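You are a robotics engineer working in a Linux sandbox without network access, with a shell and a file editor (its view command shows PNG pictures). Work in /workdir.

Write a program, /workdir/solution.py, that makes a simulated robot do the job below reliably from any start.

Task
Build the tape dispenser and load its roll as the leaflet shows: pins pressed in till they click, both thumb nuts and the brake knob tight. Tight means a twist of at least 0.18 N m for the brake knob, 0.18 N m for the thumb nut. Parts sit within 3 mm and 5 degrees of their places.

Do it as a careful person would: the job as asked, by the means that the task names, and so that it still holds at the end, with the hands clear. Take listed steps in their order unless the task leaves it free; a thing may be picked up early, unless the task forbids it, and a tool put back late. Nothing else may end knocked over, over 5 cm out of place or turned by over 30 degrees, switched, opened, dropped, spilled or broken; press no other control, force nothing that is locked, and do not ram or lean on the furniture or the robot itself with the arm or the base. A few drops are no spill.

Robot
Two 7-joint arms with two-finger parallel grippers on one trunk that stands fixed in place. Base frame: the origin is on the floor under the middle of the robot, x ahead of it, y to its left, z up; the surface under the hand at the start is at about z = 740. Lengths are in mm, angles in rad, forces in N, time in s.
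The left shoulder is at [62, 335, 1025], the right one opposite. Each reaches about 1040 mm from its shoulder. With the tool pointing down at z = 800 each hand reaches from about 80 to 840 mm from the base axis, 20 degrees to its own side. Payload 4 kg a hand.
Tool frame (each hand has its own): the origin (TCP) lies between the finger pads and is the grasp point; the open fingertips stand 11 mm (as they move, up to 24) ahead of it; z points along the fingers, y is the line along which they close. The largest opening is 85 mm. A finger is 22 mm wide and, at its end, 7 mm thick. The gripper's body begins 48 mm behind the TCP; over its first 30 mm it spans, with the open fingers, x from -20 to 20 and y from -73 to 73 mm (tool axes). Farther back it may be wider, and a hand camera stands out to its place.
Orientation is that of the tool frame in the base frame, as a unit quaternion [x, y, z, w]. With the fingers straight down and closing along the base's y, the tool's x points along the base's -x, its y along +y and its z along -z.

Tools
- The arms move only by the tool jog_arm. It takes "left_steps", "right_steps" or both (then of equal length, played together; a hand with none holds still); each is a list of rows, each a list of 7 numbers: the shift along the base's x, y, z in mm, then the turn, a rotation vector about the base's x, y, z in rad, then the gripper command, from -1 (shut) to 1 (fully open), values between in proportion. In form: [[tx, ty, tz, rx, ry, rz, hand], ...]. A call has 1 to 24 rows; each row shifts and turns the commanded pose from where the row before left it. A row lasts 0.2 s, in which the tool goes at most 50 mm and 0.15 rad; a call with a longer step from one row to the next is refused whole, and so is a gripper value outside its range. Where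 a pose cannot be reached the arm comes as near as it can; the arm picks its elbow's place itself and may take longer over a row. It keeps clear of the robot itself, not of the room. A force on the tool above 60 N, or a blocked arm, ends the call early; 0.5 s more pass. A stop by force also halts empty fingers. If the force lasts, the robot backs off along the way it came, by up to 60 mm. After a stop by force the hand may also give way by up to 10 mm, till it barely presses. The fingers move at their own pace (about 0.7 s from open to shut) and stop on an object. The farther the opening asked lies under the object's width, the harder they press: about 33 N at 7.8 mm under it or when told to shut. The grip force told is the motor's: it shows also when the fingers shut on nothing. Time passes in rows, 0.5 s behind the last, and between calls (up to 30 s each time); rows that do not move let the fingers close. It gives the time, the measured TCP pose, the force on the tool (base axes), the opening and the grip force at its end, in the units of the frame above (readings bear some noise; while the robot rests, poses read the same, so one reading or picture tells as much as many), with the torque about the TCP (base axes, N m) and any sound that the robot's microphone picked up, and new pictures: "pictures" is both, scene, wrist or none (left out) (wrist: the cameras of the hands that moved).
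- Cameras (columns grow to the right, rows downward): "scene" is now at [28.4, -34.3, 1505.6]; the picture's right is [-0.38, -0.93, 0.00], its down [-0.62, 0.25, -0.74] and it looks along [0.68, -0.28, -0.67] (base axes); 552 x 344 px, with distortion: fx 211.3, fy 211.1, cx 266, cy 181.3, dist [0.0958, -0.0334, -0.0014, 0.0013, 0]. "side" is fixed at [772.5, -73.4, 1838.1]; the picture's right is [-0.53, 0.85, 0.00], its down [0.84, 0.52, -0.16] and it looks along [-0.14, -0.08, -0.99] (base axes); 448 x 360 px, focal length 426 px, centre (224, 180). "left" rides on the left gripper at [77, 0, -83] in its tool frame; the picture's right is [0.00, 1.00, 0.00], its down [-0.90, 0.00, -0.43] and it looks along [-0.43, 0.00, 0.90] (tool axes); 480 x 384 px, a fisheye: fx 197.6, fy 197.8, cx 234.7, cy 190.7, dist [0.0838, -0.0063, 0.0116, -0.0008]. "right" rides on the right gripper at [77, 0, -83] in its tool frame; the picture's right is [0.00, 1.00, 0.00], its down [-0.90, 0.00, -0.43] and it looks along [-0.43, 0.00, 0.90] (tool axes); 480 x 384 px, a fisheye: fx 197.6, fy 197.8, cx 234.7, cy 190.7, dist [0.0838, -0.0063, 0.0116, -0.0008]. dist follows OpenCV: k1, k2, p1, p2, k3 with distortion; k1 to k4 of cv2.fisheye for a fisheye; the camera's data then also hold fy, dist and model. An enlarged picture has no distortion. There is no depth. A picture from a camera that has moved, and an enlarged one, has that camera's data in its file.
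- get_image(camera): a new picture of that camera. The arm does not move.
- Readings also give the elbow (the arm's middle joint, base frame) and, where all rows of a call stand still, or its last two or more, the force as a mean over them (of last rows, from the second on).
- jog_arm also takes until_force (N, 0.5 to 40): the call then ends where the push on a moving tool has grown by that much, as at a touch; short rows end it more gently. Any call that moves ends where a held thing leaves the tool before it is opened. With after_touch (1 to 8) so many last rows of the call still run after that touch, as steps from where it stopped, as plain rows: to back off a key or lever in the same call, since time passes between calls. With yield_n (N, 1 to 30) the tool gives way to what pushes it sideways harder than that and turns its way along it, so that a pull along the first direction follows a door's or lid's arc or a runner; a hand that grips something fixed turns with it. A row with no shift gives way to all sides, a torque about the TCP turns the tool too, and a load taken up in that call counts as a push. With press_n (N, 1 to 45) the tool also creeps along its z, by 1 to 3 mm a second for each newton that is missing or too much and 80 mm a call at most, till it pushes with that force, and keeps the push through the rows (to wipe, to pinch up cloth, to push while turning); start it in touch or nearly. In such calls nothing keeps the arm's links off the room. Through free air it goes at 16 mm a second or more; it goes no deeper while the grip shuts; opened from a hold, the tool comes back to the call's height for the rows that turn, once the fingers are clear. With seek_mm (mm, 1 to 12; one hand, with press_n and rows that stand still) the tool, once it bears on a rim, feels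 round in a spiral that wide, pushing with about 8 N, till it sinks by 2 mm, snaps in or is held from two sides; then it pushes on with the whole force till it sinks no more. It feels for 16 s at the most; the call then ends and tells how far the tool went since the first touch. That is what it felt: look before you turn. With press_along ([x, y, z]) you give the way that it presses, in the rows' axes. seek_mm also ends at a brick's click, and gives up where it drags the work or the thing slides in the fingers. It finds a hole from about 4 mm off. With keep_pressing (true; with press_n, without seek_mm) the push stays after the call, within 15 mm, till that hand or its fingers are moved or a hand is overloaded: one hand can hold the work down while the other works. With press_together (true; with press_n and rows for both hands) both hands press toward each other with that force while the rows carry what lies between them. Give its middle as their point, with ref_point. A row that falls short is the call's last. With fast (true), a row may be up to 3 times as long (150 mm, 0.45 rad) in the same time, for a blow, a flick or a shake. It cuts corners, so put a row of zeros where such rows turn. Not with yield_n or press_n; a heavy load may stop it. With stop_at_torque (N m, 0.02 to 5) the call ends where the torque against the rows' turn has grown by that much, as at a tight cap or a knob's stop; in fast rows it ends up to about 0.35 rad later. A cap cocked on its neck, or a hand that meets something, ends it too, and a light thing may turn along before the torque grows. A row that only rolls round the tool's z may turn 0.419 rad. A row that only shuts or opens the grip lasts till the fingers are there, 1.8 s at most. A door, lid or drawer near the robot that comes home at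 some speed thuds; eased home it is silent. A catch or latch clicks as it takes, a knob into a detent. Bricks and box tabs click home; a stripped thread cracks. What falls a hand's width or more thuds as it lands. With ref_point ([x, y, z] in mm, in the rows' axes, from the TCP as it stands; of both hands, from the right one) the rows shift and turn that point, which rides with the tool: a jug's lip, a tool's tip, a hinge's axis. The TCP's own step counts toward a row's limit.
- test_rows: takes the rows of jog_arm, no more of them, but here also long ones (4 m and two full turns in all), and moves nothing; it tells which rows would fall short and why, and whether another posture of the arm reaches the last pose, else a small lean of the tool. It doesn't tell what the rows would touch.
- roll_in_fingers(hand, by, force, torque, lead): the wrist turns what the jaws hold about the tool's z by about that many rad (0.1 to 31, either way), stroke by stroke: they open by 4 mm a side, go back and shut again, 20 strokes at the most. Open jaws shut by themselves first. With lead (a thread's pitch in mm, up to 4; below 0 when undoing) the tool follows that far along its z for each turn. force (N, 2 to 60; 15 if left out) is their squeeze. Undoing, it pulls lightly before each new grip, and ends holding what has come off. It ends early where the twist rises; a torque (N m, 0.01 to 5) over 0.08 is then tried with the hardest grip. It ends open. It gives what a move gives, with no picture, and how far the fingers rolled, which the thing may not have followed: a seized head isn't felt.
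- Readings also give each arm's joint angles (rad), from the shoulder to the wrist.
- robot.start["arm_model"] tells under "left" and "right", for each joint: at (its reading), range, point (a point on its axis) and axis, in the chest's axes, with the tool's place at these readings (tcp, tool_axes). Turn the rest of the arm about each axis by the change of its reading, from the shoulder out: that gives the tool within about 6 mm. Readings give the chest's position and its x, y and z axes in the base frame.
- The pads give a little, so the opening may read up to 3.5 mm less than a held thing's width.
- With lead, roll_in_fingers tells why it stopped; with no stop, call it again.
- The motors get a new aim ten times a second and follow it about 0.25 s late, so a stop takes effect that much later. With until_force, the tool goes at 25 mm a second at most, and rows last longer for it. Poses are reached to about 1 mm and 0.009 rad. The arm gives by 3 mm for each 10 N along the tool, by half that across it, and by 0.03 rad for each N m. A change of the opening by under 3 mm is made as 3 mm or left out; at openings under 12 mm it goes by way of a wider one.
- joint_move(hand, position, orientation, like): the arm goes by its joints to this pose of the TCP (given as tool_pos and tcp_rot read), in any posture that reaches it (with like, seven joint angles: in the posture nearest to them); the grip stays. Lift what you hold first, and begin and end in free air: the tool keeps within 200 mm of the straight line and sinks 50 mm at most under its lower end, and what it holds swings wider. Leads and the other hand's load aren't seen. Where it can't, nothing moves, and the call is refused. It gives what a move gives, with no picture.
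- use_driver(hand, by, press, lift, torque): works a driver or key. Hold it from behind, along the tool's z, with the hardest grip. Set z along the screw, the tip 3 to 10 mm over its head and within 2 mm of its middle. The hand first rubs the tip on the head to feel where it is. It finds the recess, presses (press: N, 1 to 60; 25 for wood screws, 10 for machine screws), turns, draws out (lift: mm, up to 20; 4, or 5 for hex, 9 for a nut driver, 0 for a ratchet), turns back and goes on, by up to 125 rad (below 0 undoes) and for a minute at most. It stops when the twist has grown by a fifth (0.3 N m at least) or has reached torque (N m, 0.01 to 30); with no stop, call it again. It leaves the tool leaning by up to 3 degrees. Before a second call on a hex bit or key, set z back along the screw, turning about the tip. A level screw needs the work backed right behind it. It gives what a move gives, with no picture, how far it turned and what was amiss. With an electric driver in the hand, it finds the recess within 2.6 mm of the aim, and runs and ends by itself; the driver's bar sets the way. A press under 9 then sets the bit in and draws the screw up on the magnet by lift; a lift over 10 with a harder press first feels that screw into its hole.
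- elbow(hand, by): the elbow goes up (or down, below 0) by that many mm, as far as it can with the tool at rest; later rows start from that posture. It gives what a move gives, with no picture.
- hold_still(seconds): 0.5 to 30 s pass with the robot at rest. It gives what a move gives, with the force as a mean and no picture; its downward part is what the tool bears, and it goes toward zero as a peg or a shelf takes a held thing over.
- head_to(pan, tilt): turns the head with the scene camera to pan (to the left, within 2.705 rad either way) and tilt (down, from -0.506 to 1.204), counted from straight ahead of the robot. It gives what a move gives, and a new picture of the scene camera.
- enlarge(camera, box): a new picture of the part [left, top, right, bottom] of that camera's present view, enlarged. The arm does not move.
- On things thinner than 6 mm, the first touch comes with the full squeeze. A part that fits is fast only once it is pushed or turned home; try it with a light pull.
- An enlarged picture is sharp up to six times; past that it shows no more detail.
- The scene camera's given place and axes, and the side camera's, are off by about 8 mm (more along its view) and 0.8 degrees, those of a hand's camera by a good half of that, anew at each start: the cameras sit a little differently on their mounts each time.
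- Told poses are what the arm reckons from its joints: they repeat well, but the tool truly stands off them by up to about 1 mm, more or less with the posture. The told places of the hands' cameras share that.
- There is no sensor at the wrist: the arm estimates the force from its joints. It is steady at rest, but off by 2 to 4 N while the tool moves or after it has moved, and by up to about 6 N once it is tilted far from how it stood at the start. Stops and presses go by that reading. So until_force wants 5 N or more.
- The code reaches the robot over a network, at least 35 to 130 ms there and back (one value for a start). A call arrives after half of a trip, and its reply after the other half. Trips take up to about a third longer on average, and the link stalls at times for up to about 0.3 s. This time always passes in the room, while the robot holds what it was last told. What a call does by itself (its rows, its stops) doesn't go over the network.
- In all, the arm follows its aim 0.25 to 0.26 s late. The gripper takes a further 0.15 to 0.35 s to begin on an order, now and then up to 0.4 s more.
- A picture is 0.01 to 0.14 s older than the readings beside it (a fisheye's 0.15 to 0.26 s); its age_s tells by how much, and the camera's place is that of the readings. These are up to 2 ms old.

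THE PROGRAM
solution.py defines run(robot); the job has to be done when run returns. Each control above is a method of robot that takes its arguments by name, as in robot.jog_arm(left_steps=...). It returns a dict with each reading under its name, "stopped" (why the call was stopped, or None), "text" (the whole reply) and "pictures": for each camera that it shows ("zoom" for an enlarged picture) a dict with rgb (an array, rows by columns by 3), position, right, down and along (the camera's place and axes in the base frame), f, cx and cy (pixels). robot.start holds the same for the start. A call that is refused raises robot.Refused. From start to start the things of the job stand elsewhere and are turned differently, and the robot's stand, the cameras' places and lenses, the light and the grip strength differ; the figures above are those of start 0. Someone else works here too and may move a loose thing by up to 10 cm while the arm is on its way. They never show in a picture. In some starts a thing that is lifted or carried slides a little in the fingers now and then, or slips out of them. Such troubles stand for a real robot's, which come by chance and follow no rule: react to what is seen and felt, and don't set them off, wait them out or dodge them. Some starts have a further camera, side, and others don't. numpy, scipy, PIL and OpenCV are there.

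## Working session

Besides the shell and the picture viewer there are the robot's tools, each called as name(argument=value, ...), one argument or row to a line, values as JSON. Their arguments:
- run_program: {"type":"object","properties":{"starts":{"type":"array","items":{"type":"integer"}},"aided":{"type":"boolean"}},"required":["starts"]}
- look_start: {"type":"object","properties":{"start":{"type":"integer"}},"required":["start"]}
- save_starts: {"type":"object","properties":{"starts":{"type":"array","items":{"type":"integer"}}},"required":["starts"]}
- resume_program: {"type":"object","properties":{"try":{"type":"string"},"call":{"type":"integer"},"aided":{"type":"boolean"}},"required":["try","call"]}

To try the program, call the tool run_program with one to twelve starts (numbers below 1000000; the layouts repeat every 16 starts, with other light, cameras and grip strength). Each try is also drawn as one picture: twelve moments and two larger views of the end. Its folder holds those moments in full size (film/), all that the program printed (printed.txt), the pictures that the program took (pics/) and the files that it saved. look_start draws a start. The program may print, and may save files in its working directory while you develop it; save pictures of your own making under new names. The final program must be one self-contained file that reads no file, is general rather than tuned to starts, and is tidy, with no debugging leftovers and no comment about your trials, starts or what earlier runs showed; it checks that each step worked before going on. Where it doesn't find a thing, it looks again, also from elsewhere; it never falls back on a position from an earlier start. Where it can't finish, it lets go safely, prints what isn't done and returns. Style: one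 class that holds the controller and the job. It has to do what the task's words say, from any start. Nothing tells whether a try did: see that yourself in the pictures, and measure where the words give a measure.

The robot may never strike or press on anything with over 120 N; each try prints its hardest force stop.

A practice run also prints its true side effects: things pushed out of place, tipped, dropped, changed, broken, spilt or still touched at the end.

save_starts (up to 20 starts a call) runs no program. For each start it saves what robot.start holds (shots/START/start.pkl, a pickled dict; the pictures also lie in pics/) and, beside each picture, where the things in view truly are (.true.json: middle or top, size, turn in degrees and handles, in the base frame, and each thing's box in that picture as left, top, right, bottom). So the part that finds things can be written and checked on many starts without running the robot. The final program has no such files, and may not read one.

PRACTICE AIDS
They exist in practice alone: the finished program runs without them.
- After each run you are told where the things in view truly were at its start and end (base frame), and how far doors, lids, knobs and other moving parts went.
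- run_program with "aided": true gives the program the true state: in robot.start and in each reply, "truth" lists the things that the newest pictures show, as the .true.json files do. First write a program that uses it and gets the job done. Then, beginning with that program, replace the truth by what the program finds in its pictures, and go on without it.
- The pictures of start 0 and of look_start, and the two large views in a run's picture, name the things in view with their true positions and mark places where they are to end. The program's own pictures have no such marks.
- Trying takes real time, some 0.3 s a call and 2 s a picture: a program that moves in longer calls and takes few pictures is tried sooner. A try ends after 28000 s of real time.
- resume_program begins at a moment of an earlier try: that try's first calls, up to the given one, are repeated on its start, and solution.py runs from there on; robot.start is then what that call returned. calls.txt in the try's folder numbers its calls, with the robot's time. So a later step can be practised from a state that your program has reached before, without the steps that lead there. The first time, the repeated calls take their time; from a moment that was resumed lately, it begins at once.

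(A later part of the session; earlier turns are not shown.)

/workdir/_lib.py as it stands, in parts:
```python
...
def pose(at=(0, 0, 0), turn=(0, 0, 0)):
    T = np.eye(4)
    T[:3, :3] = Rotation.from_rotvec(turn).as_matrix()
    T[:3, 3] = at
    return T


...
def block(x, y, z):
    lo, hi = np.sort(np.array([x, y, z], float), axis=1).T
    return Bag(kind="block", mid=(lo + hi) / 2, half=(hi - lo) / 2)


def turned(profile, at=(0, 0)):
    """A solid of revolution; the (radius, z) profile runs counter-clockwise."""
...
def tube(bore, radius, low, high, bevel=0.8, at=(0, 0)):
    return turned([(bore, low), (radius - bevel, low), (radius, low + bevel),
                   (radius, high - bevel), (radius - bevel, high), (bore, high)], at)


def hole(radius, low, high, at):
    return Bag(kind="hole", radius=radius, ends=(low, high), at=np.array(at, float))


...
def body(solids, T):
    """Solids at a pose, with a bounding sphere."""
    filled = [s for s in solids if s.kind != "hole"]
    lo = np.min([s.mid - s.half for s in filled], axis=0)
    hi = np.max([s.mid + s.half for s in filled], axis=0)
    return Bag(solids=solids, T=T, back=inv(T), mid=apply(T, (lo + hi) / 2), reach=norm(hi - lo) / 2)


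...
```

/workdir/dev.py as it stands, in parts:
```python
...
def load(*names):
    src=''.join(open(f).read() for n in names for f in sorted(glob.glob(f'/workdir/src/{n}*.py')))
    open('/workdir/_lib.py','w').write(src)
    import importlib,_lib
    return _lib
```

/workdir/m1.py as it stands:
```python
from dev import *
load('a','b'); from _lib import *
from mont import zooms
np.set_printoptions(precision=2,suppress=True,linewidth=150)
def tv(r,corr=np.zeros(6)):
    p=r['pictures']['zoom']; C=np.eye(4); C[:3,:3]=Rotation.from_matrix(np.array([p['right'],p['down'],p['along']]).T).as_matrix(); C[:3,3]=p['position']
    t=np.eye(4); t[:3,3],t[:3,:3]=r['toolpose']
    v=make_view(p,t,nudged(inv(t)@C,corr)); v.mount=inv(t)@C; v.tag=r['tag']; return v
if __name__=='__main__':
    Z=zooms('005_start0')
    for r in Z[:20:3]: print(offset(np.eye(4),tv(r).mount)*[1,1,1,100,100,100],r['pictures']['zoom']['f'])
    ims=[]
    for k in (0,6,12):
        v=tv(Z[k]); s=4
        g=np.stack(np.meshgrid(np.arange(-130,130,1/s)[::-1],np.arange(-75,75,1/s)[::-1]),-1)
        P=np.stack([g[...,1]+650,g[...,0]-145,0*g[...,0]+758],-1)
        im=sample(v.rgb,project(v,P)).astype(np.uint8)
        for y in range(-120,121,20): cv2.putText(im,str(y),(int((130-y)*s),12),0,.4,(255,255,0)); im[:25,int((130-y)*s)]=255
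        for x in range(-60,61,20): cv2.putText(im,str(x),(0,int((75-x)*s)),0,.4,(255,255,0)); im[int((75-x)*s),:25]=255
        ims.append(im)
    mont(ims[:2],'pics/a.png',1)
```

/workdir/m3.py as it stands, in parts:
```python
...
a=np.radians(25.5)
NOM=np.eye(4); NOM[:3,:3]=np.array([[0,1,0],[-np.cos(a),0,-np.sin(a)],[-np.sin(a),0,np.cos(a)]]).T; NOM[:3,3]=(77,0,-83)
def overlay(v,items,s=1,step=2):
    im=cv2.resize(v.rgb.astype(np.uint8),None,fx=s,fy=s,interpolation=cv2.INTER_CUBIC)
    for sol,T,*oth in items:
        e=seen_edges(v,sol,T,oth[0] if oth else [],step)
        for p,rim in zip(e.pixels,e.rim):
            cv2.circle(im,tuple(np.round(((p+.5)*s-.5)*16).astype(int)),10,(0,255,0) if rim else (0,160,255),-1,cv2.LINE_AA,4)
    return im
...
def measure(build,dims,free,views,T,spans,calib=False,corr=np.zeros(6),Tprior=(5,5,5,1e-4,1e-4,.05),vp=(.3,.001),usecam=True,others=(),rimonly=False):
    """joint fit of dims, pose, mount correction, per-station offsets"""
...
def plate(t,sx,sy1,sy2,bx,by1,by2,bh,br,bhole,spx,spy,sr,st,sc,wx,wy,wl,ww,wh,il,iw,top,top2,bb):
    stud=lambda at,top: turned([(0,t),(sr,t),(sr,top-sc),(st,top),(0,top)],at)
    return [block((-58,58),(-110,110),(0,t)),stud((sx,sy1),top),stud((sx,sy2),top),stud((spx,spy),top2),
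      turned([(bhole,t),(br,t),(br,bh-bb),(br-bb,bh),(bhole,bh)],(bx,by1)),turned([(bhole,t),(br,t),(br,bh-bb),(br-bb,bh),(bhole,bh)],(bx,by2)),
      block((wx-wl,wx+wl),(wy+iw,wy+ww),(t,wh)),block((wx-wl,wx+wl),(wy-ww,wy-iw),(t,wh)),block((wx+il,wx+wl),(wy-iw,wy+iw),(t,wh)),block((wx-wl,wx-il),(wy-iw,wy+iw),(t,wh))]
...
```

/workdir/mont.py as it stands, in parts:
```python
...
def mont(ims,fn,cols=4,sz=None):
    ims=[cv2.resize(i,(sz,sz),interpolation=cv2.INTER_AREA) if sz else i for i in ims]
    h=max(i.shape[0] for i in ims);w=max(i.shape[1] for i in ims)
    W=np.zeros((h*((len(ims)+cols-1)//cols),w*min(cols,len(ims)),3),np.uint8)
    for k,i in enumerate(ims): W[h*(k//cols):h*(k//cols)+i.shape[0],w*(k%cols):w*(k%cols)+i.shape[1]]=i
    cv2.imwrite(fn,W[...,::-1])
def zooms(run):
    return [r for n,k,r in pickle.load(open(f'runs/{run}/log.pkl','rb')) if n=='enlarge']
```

View /workdir/pics/a.png

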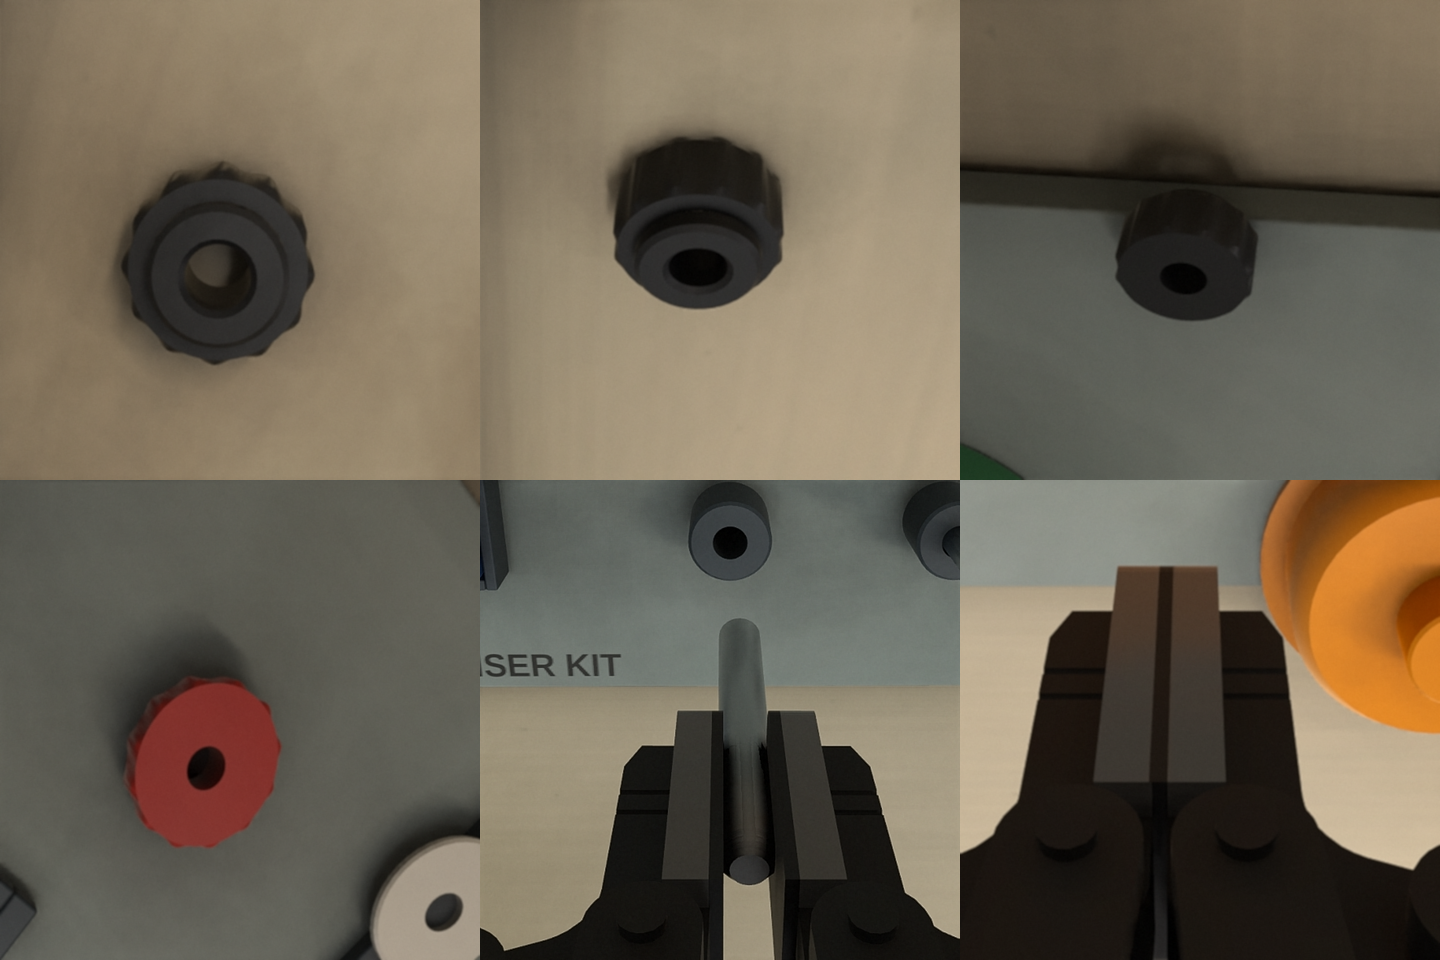

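View /workdir/pics/b.png

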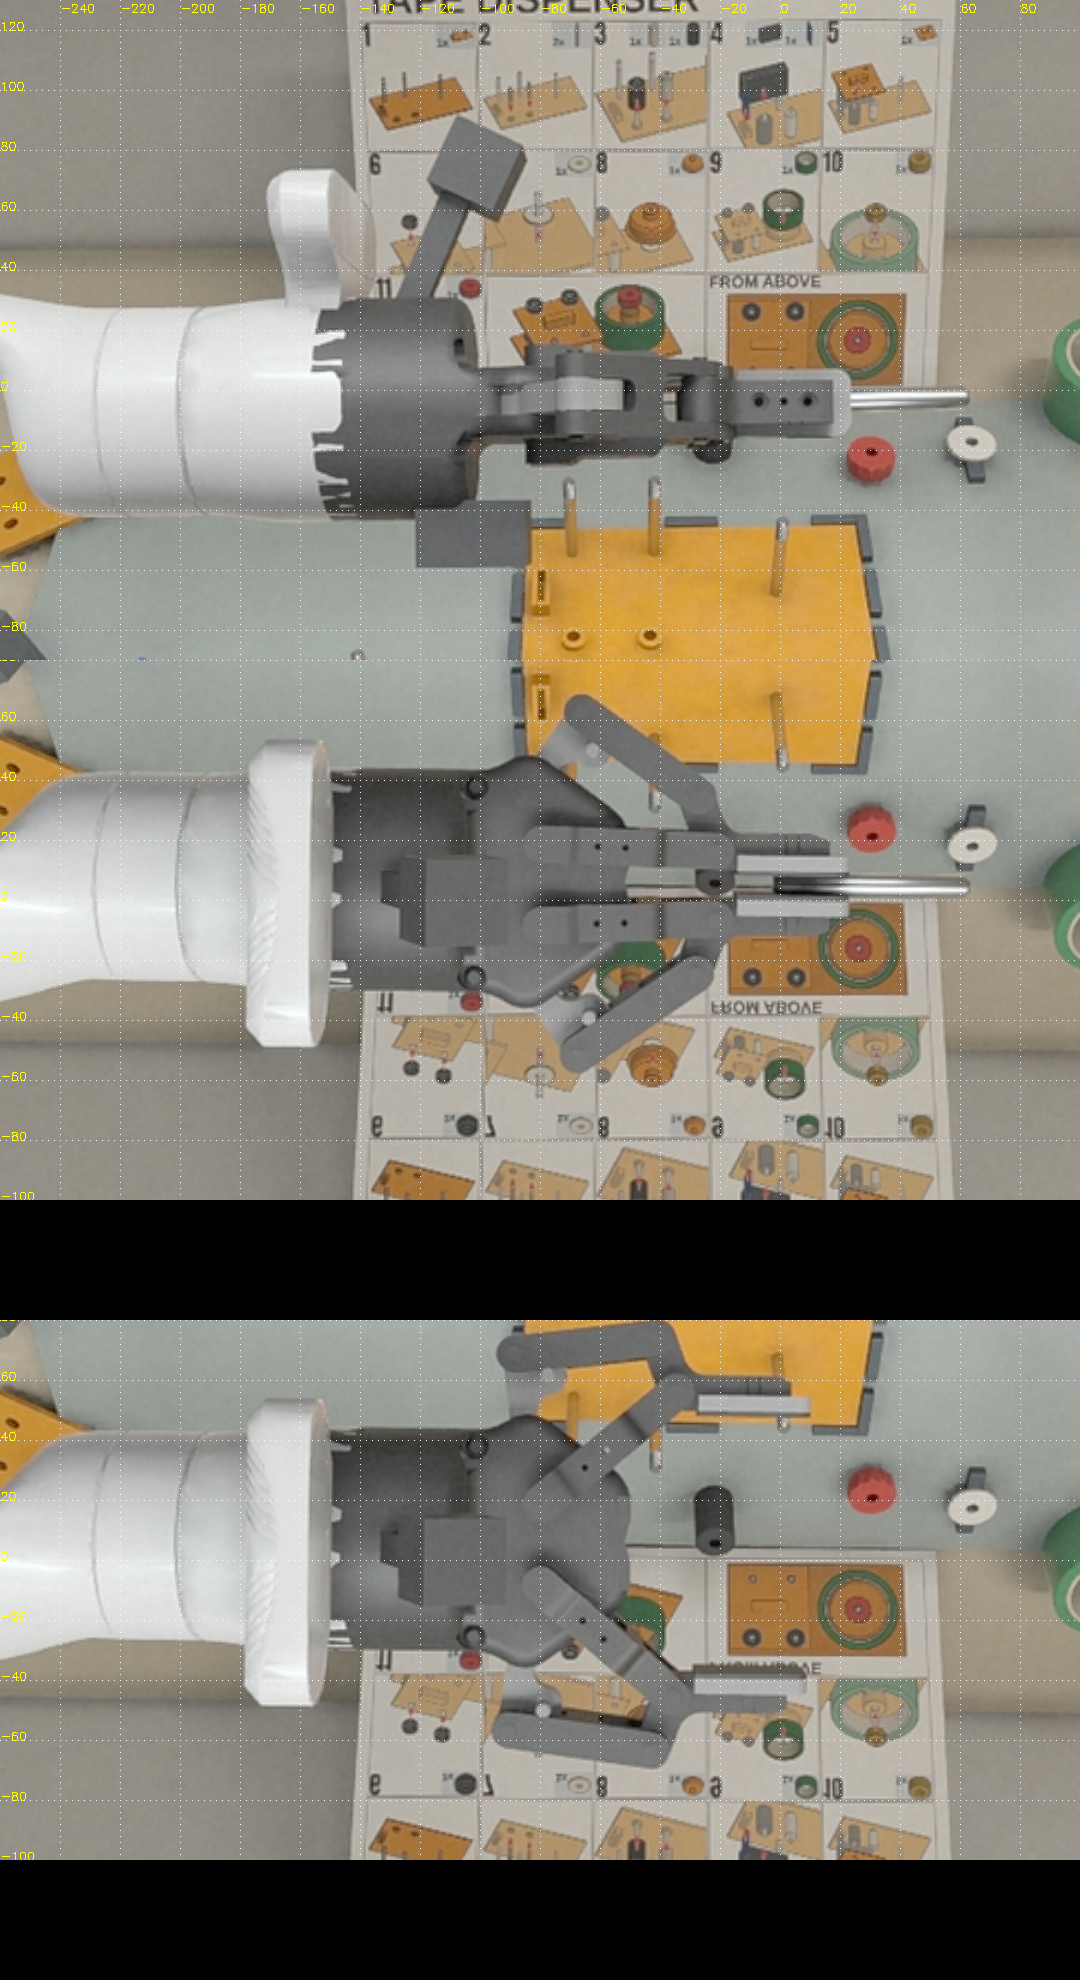

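```bash
cd /workdir; cat > m5.py <<'E'
from m3 import *
Z=zooms('006_start11')
d=dict(t=6,sx=36,sy1=80,sy2=26,bx=-38,by1=78,by2=30,bh=12,br=8,bhole=4.2,spx=0,spy=-52,sr=4,st=3,sc=2,wx=0,wy=99,wl=15.5,ww=5.6,wh=18,il=12.5,iw=2.6,top=76,top2=76,bb=.8)
def pads(tip,w,ln,xx):
    return [block((-11,xx),(s*.9,s*w),(tip-ln,tip)) for s in (-1,1)]
out={}
for h in('right','left'):
    V=[tv(r) for r in Z if r['tag']=='plate' and r['hand']==h]
    T=pose((650,-45,752))
    _,T1,c=measure(plate,d,[],V,T,[8,5,3,2,1,.5],True,Tprior=(5,5,5,1e-4,1e-4,.05)) if 0 else (0,0,0)
    import io,contextlib
    with contextlib.redirect_stdout(io.StringIO()):
        _,T1,c=measure(plate,d,[],V,T,[8,5,3,2,1,.5],True,Tprior=(5,5,5,1e-4,1e-4,.05))
    for uc in (False,True):
        print(h,'usecam',uc)
        d2,T2,c2=measure(plate,d,['t','top','bh','wh'],V,T1,[1.5,1,.6,.6],True,c,Tprior=(5,5,5,1e-4,1e-4,.05),usecam=uc)
    out[h]=c2
    for k in (.995,1.005):
        for v in V: v.f*=k
        with contextlib.redirect_stdout(io.StringIO()) as f:
            measure(plate,d,['t','top','bh','wh'],V,T1,[1.5,1,.6,.6],True,c,Tprior=(5,5,5,1e-4,1e-4,.05))
        print(k,f.getvalue().split('\n')[:2])
        for v in V: v.f/=k
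    F=[tv(r) for r in Z if r['tag']=='fing' and r['hand']==h][0]
    F.tool=F.T@inv(NOM)
    measure(pads,dict(tip=24,w=7,ln=37.5,xx=11),['tip','w','ln','xx'],[F],F.tool,[1.5,1,.5,.3],False,c2,Tprior=(1e-4,2,1e-4,1e-5,1e-5,1e-5),vp=(1e-4,1e-6))
    out[h+'im']=overlay(F,[(pads(24,7,37.5,11),F.tool)])
mont([out['rightim'],out['leftim']],'pics/a.png')
pickle.dump(out,open('cal11.pkl','wb'))
E
time python3 m5.py
```

```text
right usecam False
rms 0.72 pose [650.05 -45.04 751.8    0.     0.     0.03] {'t': 6.0, 'top': 75.79, 'bh': 11.37, 'wh': 17.52}
corr [ 1.99  2.73 -2.34 -4.7  -0.67 -4.51]
[[-0.01  0.04 -0.04 -0.02 -0.33 -0.26]
 [ 0.02  0.11 -0.05 -0.12 -0.45  0.08]
 [-0.07 -0.04  0.16 -0.21  0.23  0.04]
 [-0.08 -0.02 -0.04 -0.06  0.19  0.67]
 [ 0.05 -0.1  -0.33 -0.13  0.75 -0.39]
 [-0.02 -0.01 -0.   -0.17  0.13  0.06]
 [ 0.    0.02  0.14  0.26  0.18  0.02]
 [ 0.11 -0.    0.17  0.02  0.06 -0.3 ]]
right usecam True
rms 0.72 pose [649.22 -44.97 751.71   0.     0.     0.08] {'t': 6.0, 'top': 75.77, 'bh': 11.43, 'wh': 17.53}
corr [ 2.27  2.58 -2.61 -5.1  -0.84 -3.44]
[[-0.19  0.12  0.    0.28 -0.03 -0.43]
 [ 0.06  0.04 -0.06 -0.21 -0.49 -0.07]
 [-0.03  0.05  0.09 -0.25  0.16 -0.05]
 [-0.03 -0.1   0.09 -0.09  0.03  0.16]
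 [-0.03 -0.24 -0.27 -0.76  0.45 -0.21]
 [ 0.08 -0.12  0.04 -0.52  0.03  0.06]
 [-0.01  0.04  0.14  0.03 -0.14  0.45]
 [ 0.14  0.21 -0.02  0.49 -0.19 -0.45]]
0.995 ["rms 0.72 pose [649.25 -44.97 751.77   0.     0.     0.08] {'t': 6.0, 'top': 75.48, 'bh': 11.39, 'wh': 17.47}", 'corr [ 1.87  2.57 -1.51 -5.22 -1.14 -3.49]']
1.005 ["rms 0.73 pose [649.19 -44.96 751.64   0.     0.     0.08] {'t': 6.0, 'top': 76.06, 'bh': 11.47, 'wh': 17.59}", 'corr [ 2.64  2.6  -3.68 -4.97 -0.48 -3.39]']
rms 0.92 pose [588.66 -75.09 909.62 179.89   0.13  -0.26] {'tip': 24.86, 'w': 5.94, 'ln': 35.24, 'xx': 8.3}
left usecam False
rms 0.62 pose [650.76 -44.09 751.91   0.    -0.     0.13] {'t': 6.0, 'top': 76.14, 'bh': 11.58, 'wh': 17.89}
corr [-3.74 -3.54  2.81  2.35  6.29 -1.79]
[[-0.11 -0.09  0.14 -0.37  0.19  0.06]
 [-0.05  0.08 -0.04  0.66  0.32 -0.28]
 [ 0.07 -0.01 -0.01 -0.49  0.04  0.16]
 [-0.09 -0.09  0.1  -0.3   0.42 -0.37]
 [ 0.04  0.19 -0.49 -0.09  0.59  0.07]
 [ 0.04  0.04  0.14 -0.04 -0.35  0.06]
 [-0.23 -0.08  0.26 -0.79  0.22 -0.13]
 [ 0.32 -0.03 -0.1  -0.38 -0.66  0.51]]
left usecam True
rms 0.62 pose [650.86 -44.99 752.06   0.    -0.     0.18] {'t': 6.0, 'top': 76.12, 'bh': 11.68, 'wh': 17.88}
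corr [-3.67 -3.59  3.09  2.19  6.28 -0.37]
[[-0.06 -0.14  0.04 -0.38  0.3  -0.18]
 [ 0.   -0.01  0.04  0.17  0.35  0.15]
 [-0.01  0.07 -0.09 -0.19  0.22  0.09]
 [ 0.16 -0.16  0.24 -0.62 -0.26 -0.12]
 [-0.02  0.19 -0.49 -0.27  0.63  0.31]
 [ 0.01  0.2   0.16 -0.19 -0.11 -0.02]
 [-0.19 -0.21  0.16 -0.48  0.02 -0.22]
 [ 0.1   0.07 -0.07 -0.39  0.   -0.14]]
0.995 ["rms 0.62 pose [650.88 -44.99 752.18   0.    -0.     0.18] {'t': 6.0, 'top': 75.89, 'bh': 11.61, 'wh': 17.89}", 'corr [-3.97 -3.56  4.06  2.35  5.79 -0.32]']
1.005 ["rms 0.62 pose [650.83 -44.98 751.91   0.    -0.     0.17] {'t': 6.0, 'top': 76.37, 'bh': 11.69, 'wh': 17.88}", 'corr [-3.34 -3.61  2.13  2.09  6.71 -0.3 ]']
rms 0.95 pose [590.16 -16.45 909.96 179.85   0.55   0.17] {'tip': 22.2, 'w': 5.74, 'ln': 34.38, 'xx': 10.11}
real	0m27.022s
user	0m32.868s
sys	0m0.241s
```

View /workdir/pics/a.png

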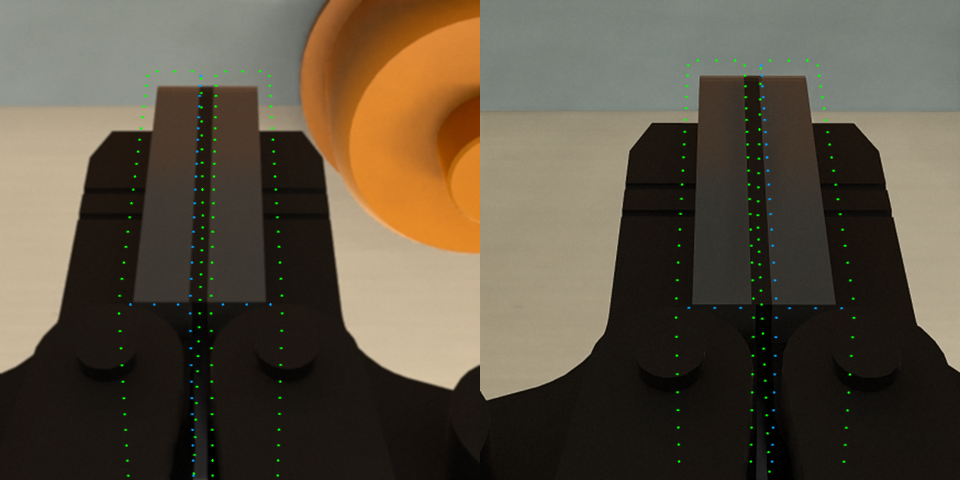

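```bash
cd /workdir; cat > m6.py <<'E'
from m3 import *
import io,contextlib
def quiet(f,*a,**k):
    with contextlib.redirect_stdout(io.StringIO()): return f(*a,**k)
Z=zooms('005_start0'); Z4=zooms('004_start0')[-11:]; Z11=zooms('006_start11'); c11=pickle.load(open('cal11.pkl','rb'))
d=dict(t=6,sx=36,sy1=80,sy2=26,bx=-38,by1=78,by2=30,bh=12,br=8,bhole=4.2,spx=0,spy=-52,sr=4,st=3,sc=2,wx=0,wy=99,wl=15.5,ww=5.6,wh=18,il=12.5,iw=2.6,top=76,top2=76,bb=.8)
_,T1,c=quiet(measure,plate,d,[],[tv(r) for r in Z[:18]],pose((650,-145,752)),[6,4,2,1,.6],True,Tprior=(1,1,.1,1e-4,1e-4,.001)); print(c)
ims=[]
def do(tag,build,dims,free,at,ZZ=Z,cc=c,vp=(.6,.002),yaw=0,T=None,sp=[5,3,2,1]):
    V=[tv(r) for r in ZZ if r['tag']==tag]; print(tag,end=' ')
    T=pose(at,(0,0,deg(yaw))) if T is None else T
    _,T,_=quiet(measure,build,dims,[],V,T,sp,False,cc,vp=vp)
    for v in V: v.C0=v.T@inv(NOM@pose())@NOM; 
    dd,T,_=measure(build,dims,free,V,T,[1.5,1,.6,.4,.4],False,np.zeros(6),vp=(1,.002))
    ims.extend(overlay(v,[(build(**dd),T)]) for v in V[-1:])
hub=lambda b,fr,fh,r,h,cr,ch,br,bb:[turned([(b,0),(fr,0),(fr,fh),(r,fh),(r,h-ch),(r-cr,h),(br,h),(br,44-bb),(br-bb,44),(b,44)])]
do('roll hub',hub,dict(b=4.5,fr=44,fh=3,r=37.5,h=30,cr=2.5,ch=4,br=12,bb=.8),['b','fh','r','h','cr','br','ch'],(522,-160,752))
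tb=lambda b,r,h,c:[tube(b,r,0,h,c)]
do('new tape roll',lambda b,r,h,c,k:[tube(b,r,0,h,c),hole(k,0,h,(0,0))],dict(b=38,r=50,h=48,c=.8,k=41),['b','h','k'],(604,-517,752))
do('brake collar',tb,dict(b=4.6,r=11,h=12,c=.8),['b','r','h'],(809,-449,752))
do('brake washer',tb,dict(b=4.6,r=17,h=4,c=.6),['b','r','h'],(780,-345,760))
do('guide roller',tb,dict(b=4.6,r=10,h=44,c=.8),['b','h'],(618,-10,752))
do('pressure roller',tb,dict(b=4.6,r=14,h=44,c=.8),['b','h'],(747,-216,752))
nut=lambda b,r,rt,h,nr,nh,k:[turned([(b,0),(nr-.6,0),(nr,.6),(nr,nh),(rt,nh),(r,nh+k),(r,h-k),(rt,h),(b,h)])]
do('brake knob',nut,dict(b=4.3,r=16.4,rt=16,h=18,nr=11,nh=4,k=1),['b','r','rt','nr','nh'],(688,-329,752))
do('thumb nut',nut,dict(b=4.3,r=12.4,rt=12,h=15,nr=8.5,nh=4,k=1),['b','r','rt','nr','nh'],(730,-480,752))
do('flip',nut,dict(b=4.3,r=12.4,rt=12,h=15,nr=8.5,nh=4,k=1),['b','r','rt','nr','nh'],0,Z11,c11['right'],T=pose((466,-332,755),(np.pi,0,0)))
z=np.zeros(6);vp=(3,.003)
grip=lambda a,r,o:[block((-12,12),(-40,40),(0,52)),hole(r,0,52,(o,a)),hole(r,0,52,(o,-a))]
do('hand grip',grip,dict(a=27,r=4.7,o=0),['a','r','o'],(640,221,752),Z4,z,vp,yaw=-23,sp=[8,5,3,2,1])
cheek=lambda t,r,x1,x2,a1,a2,o,hx,hl,hw,hy:[block((-52,52),(-50,50),(0,t)),block((hx-hw,hx+hw),(hy-hl,hy+hl),(t,21))]+[hole(r,0,t,p) for p in((x1,o+a1),(x1,o-a1),(x2,o+a2),(x2,o-a2))]
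do('cheek plate',cheek,dict(t=5,r=4.7,x1=38,x2=-36,a1=27,a2=24,o=0,hx=0,hl=20,hw=5,hy=0),['t','r','x1','x2','a1','a2','o','hx','hl','hw','hy'],(770,239,752),Z4,z,vp,yaw=264,sp=[8,5,3,2,1])
pin=lambda t,c,hr,hh:[turned([(0,0),(4,0),(4,66-c),(t,66),(0,66)]),tube(4.4,hr,0,hh)]
do('axle pin',pin,dict(t=2.6,c=3,hr=11,hh=20),['t','c','hr','hh'],(560,55,752),Z4,z,vp,sp=[8,5,3,2,1])
wip=lambda a,b,h:[block((-12,12),(-2,2),(0,50)),block((-a,a),(-b,b),(0,h))]
do('tape wiper',wip,dict(a=15.5,b=5.6,h=16),['a','b','h'],(560,185,752),Z4,z,vp,sp=[8,5,3,2,1])
mont(ims,'pics/a.png',5,380)
E
time python3 m6.py
```

```text
[-0.97 -0.69  6.19 -0.    0.   -0.01]
roll hub rms 0.49 pose [ 522.97 -159.36  752.      0.     -0.      0.02] {'b': 4.48, 'fh': 2.93, 'r': 37.6, 'h': 28.96, 'cr': 3.6, 'br': 13.48, 'ch': 5.38}
new tape roll rms 0.54 pose [ 604.86 -516.69  752.14   -0.     -0.     -0.  ] {'b': 38.14, 'h': 47.85, 'k': 41.14}
brake collar rms 0.61 pose [ 810.11 -448.91  752.     -0.     -0.      0.  ] {'b': 4.6, 'r': 10.99, 'h': 12.07}
brake washer rms 0.79 pose [ 780.71 -344.85  760.65   -0.     -0.     -0.  ] {'b': 4.61, 'r': 16.98, 'h': 3.65}
guide roller rms 0.29 pose [618.64  -8.91 753.21  -0.    -0.    -0.  ] {'b': 4.49, 'h': 43.66}
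pressure roller rms 0.39 pose [ 748.23 -215.76  752.13   -0.     -0.     -0.  ] {'b': 4.52, 'h': 44.05}
brake knob rms 0.67 pose [ 688.86 -328.86  753.1    -0.      0.     -0.  ] {'b': 4.29, 'r': 16.07, 'rt': 15.96, 'nr': 11.0, 'nh': 4.0}
thumb nut rms 0.84 pose [ 730.72 -480.02  753.03   -0.      0.     -0.  ] {'b': 4.3, 'r': 12.69, 'rt': 11.94, 'nr': 8.86, 'nh': 3.81}
flip rms 1.07 pose [ 465.25 -332.78  754.98 -180.01    0.      0.  ] {'b': 4.3, 'r': 12.49, 'rt': 12.08, 'nr': 8.61, 'nh': 3.3}
hand grip rms 0.56 pose [637.73 222.75 755.19  -0.    -0.   -22.68] {'a': 27.08, 'r': 4.68, 'o': 0.21}
cheek plate rms 0.57 pose [767.77 240.76 755.64  -0.    -0.   -95.64] {'t': 5.0, 'r': 3.41, 'x1': 37.51, 'x2': -35.88, 'a1': 26.39, 'a2': 24.18, 'o': -1.14, 'hx': -0.74, 'hl': 20.27, 'hw': 4.62, 'hy': 0.14}
axle pin rms 0.48 pose [557.61  57.14 756.62  -0.     0.     0.01] {'t': 2.53, 'c': 2.41, 'hr': 10.94, 'hh': 20.09}
tape wiper rms 0.73 pose [559.6  186.02 753.47  -0.     0.     0.4 ] {'a': 16.01, 'b': 5.88, 'h': 13.98}
real	0m6.505s
user	0m7.280s
sys	0m0.240s
```

View /workdir/pics/a.png

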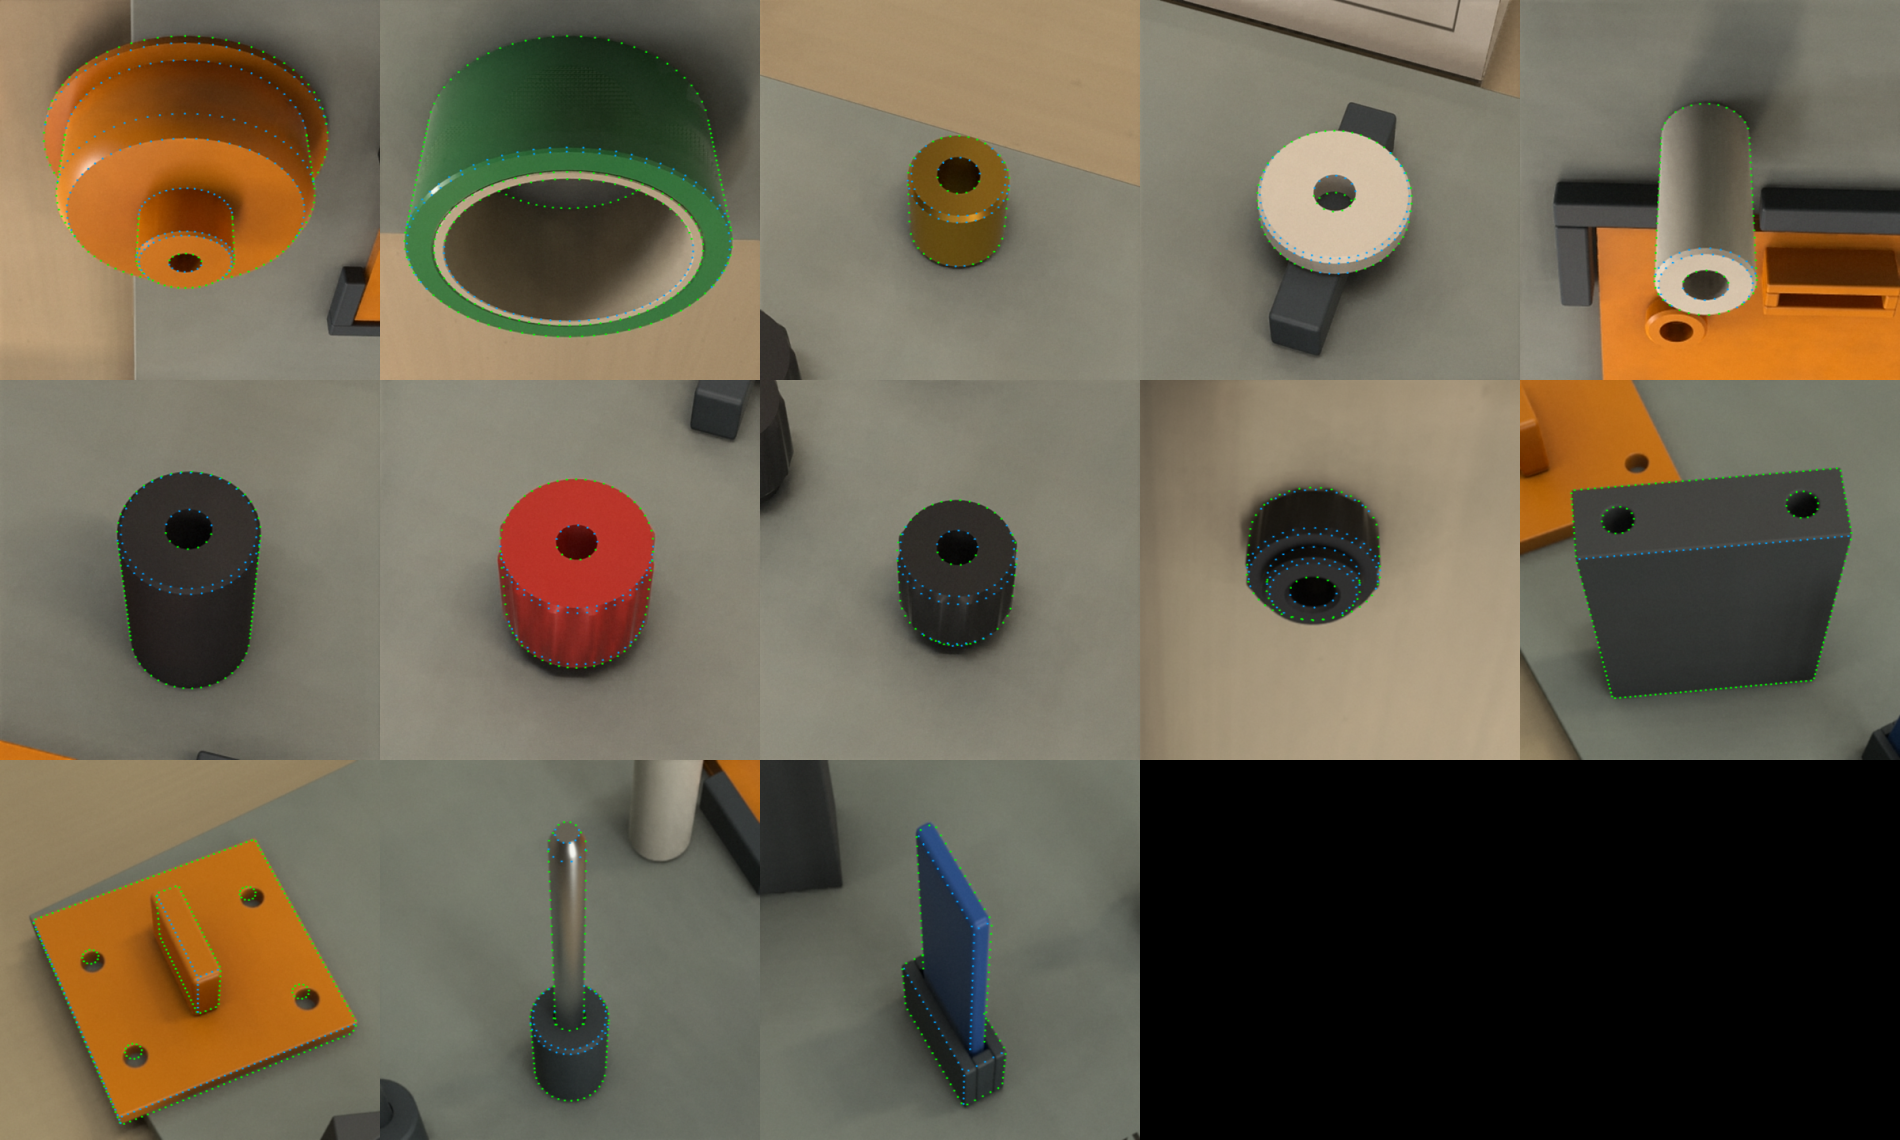

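```bash
cd /workdir; cat > m7.py <<'E'
exec(open('m6.py').read().split("hub=lambda")[0])
z=np.zeros(6);vp=(3,.003)
cheek=lambda t,r,ox,oy,hx,hl,hw,hy:[block((-52,52),(-50,50),(0,t)),block((hx-hw,hx+hw),(hy-hl,hy+hl),(t,21))]+[hole(r,0,t,(x+ox,y+oy)) for x,y in((36,80),(36,26),(-38,78),(-38,30))]
for yaw,oy in ((264,-56),(264,-52),(84,-56)):
  do('cheek plate',cheek,dict(t=5,r=4.7,ox=1,oy=oy,hx=0,hl=20,hw=5,hy=0),['t','r','ox','oy','hx','hl','hw','hy'],(770,239,752),Z4,z,vp,yaw=yaw,sp=[8,5,3,2,1])
V=[tv(r) for r in Z11 if r['tag']=='plate' and r['hand']=='right']
def fix(g,w,h,l,e):
    o=[]
    for s in(-1,1):
        for a,b in((-110-g,-e),(-l,l),(e,110+g)): o.append(block((s*(58+g),s*(58+g+w)),(a,b),(0,h)))
        for a,b in((-58-g-w,-e+52),(-l,l),(e-52,58+g+w)): o.append(block((a,b),(s*(110+g),s*(110+g+w)),(0,h)))
    return o
dd,T,_=measure(fix,dict(g=.8,w=8,h=8,l=18,e=81),['g','w','h','l','e'],V,pose((649.2,-45,751.8)),[2,1.5,1,.6],False,c11['right'],others=[body(plate(**d),pose((649.2,-45,751.8)))])
ims.append(overlay(V[0],[(fix(**dd),T),([block((-145,185),(-430,430),(-12,0))],T)]))
mont(ims,'pics/a.png',4,400)
import json
for s in range(16):
  for f in glob.glob(f'shots/{s}/pics/*.true.json'):
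    for t in json.load(open(f))['things']:
        if t['name']=='leaflet': print(s,t); break
print([t for r in zooms('002_start0') for t in r['truth'] if t['name']=='leaflet'][:1] if 0 else '')
print([t for r in Z+Z11 for t in r['truth'] if t['name']=='leaflet'][::20])
E
python3 m7.py
```

```text
[-0.97 -0.69  6.19 -0.    0.   -0.01]
cheek plate rms 0.51 pose [767.75 240.78 755.7   -0.    -0.   -95.65] {'t': 5.0, 'r': 4.87, 'ox': 2.09, 'oy': -57.92, 'hx': -0.51, 'hl': 20.28, 'hw': 4.38, 'hy': 0.15}
cheek plate rms 0.56 pose [767.78 240.75 755.64  -0.    -0.   -95.64] {'t': 5.0, 'r': 4.69, 'ox': 0.95, 'oy': -53.06, 'hx': -0.74, 'hl': 20.27, 'hw': 4.62, 'hy': 0.14}
cheek plate rms 0.56 pose [767.77 240.76 755.62  -0.     0.    84.38] {'t': 5.0, 'r': 3.61, 'ox': 1.16, 'oy': -54.31, 'hx': 0.74, 'hl': 20.27, 'hw': 4.61, 'hy': -0.14}
rms 0.64 pose [649.17 -44.96 752.89  -0.    -0.     0.06] {'g': 1.15, 'w': 7.6, 'h': 6.89, 'l': 17.87, 'e': 81.03}

[]
```

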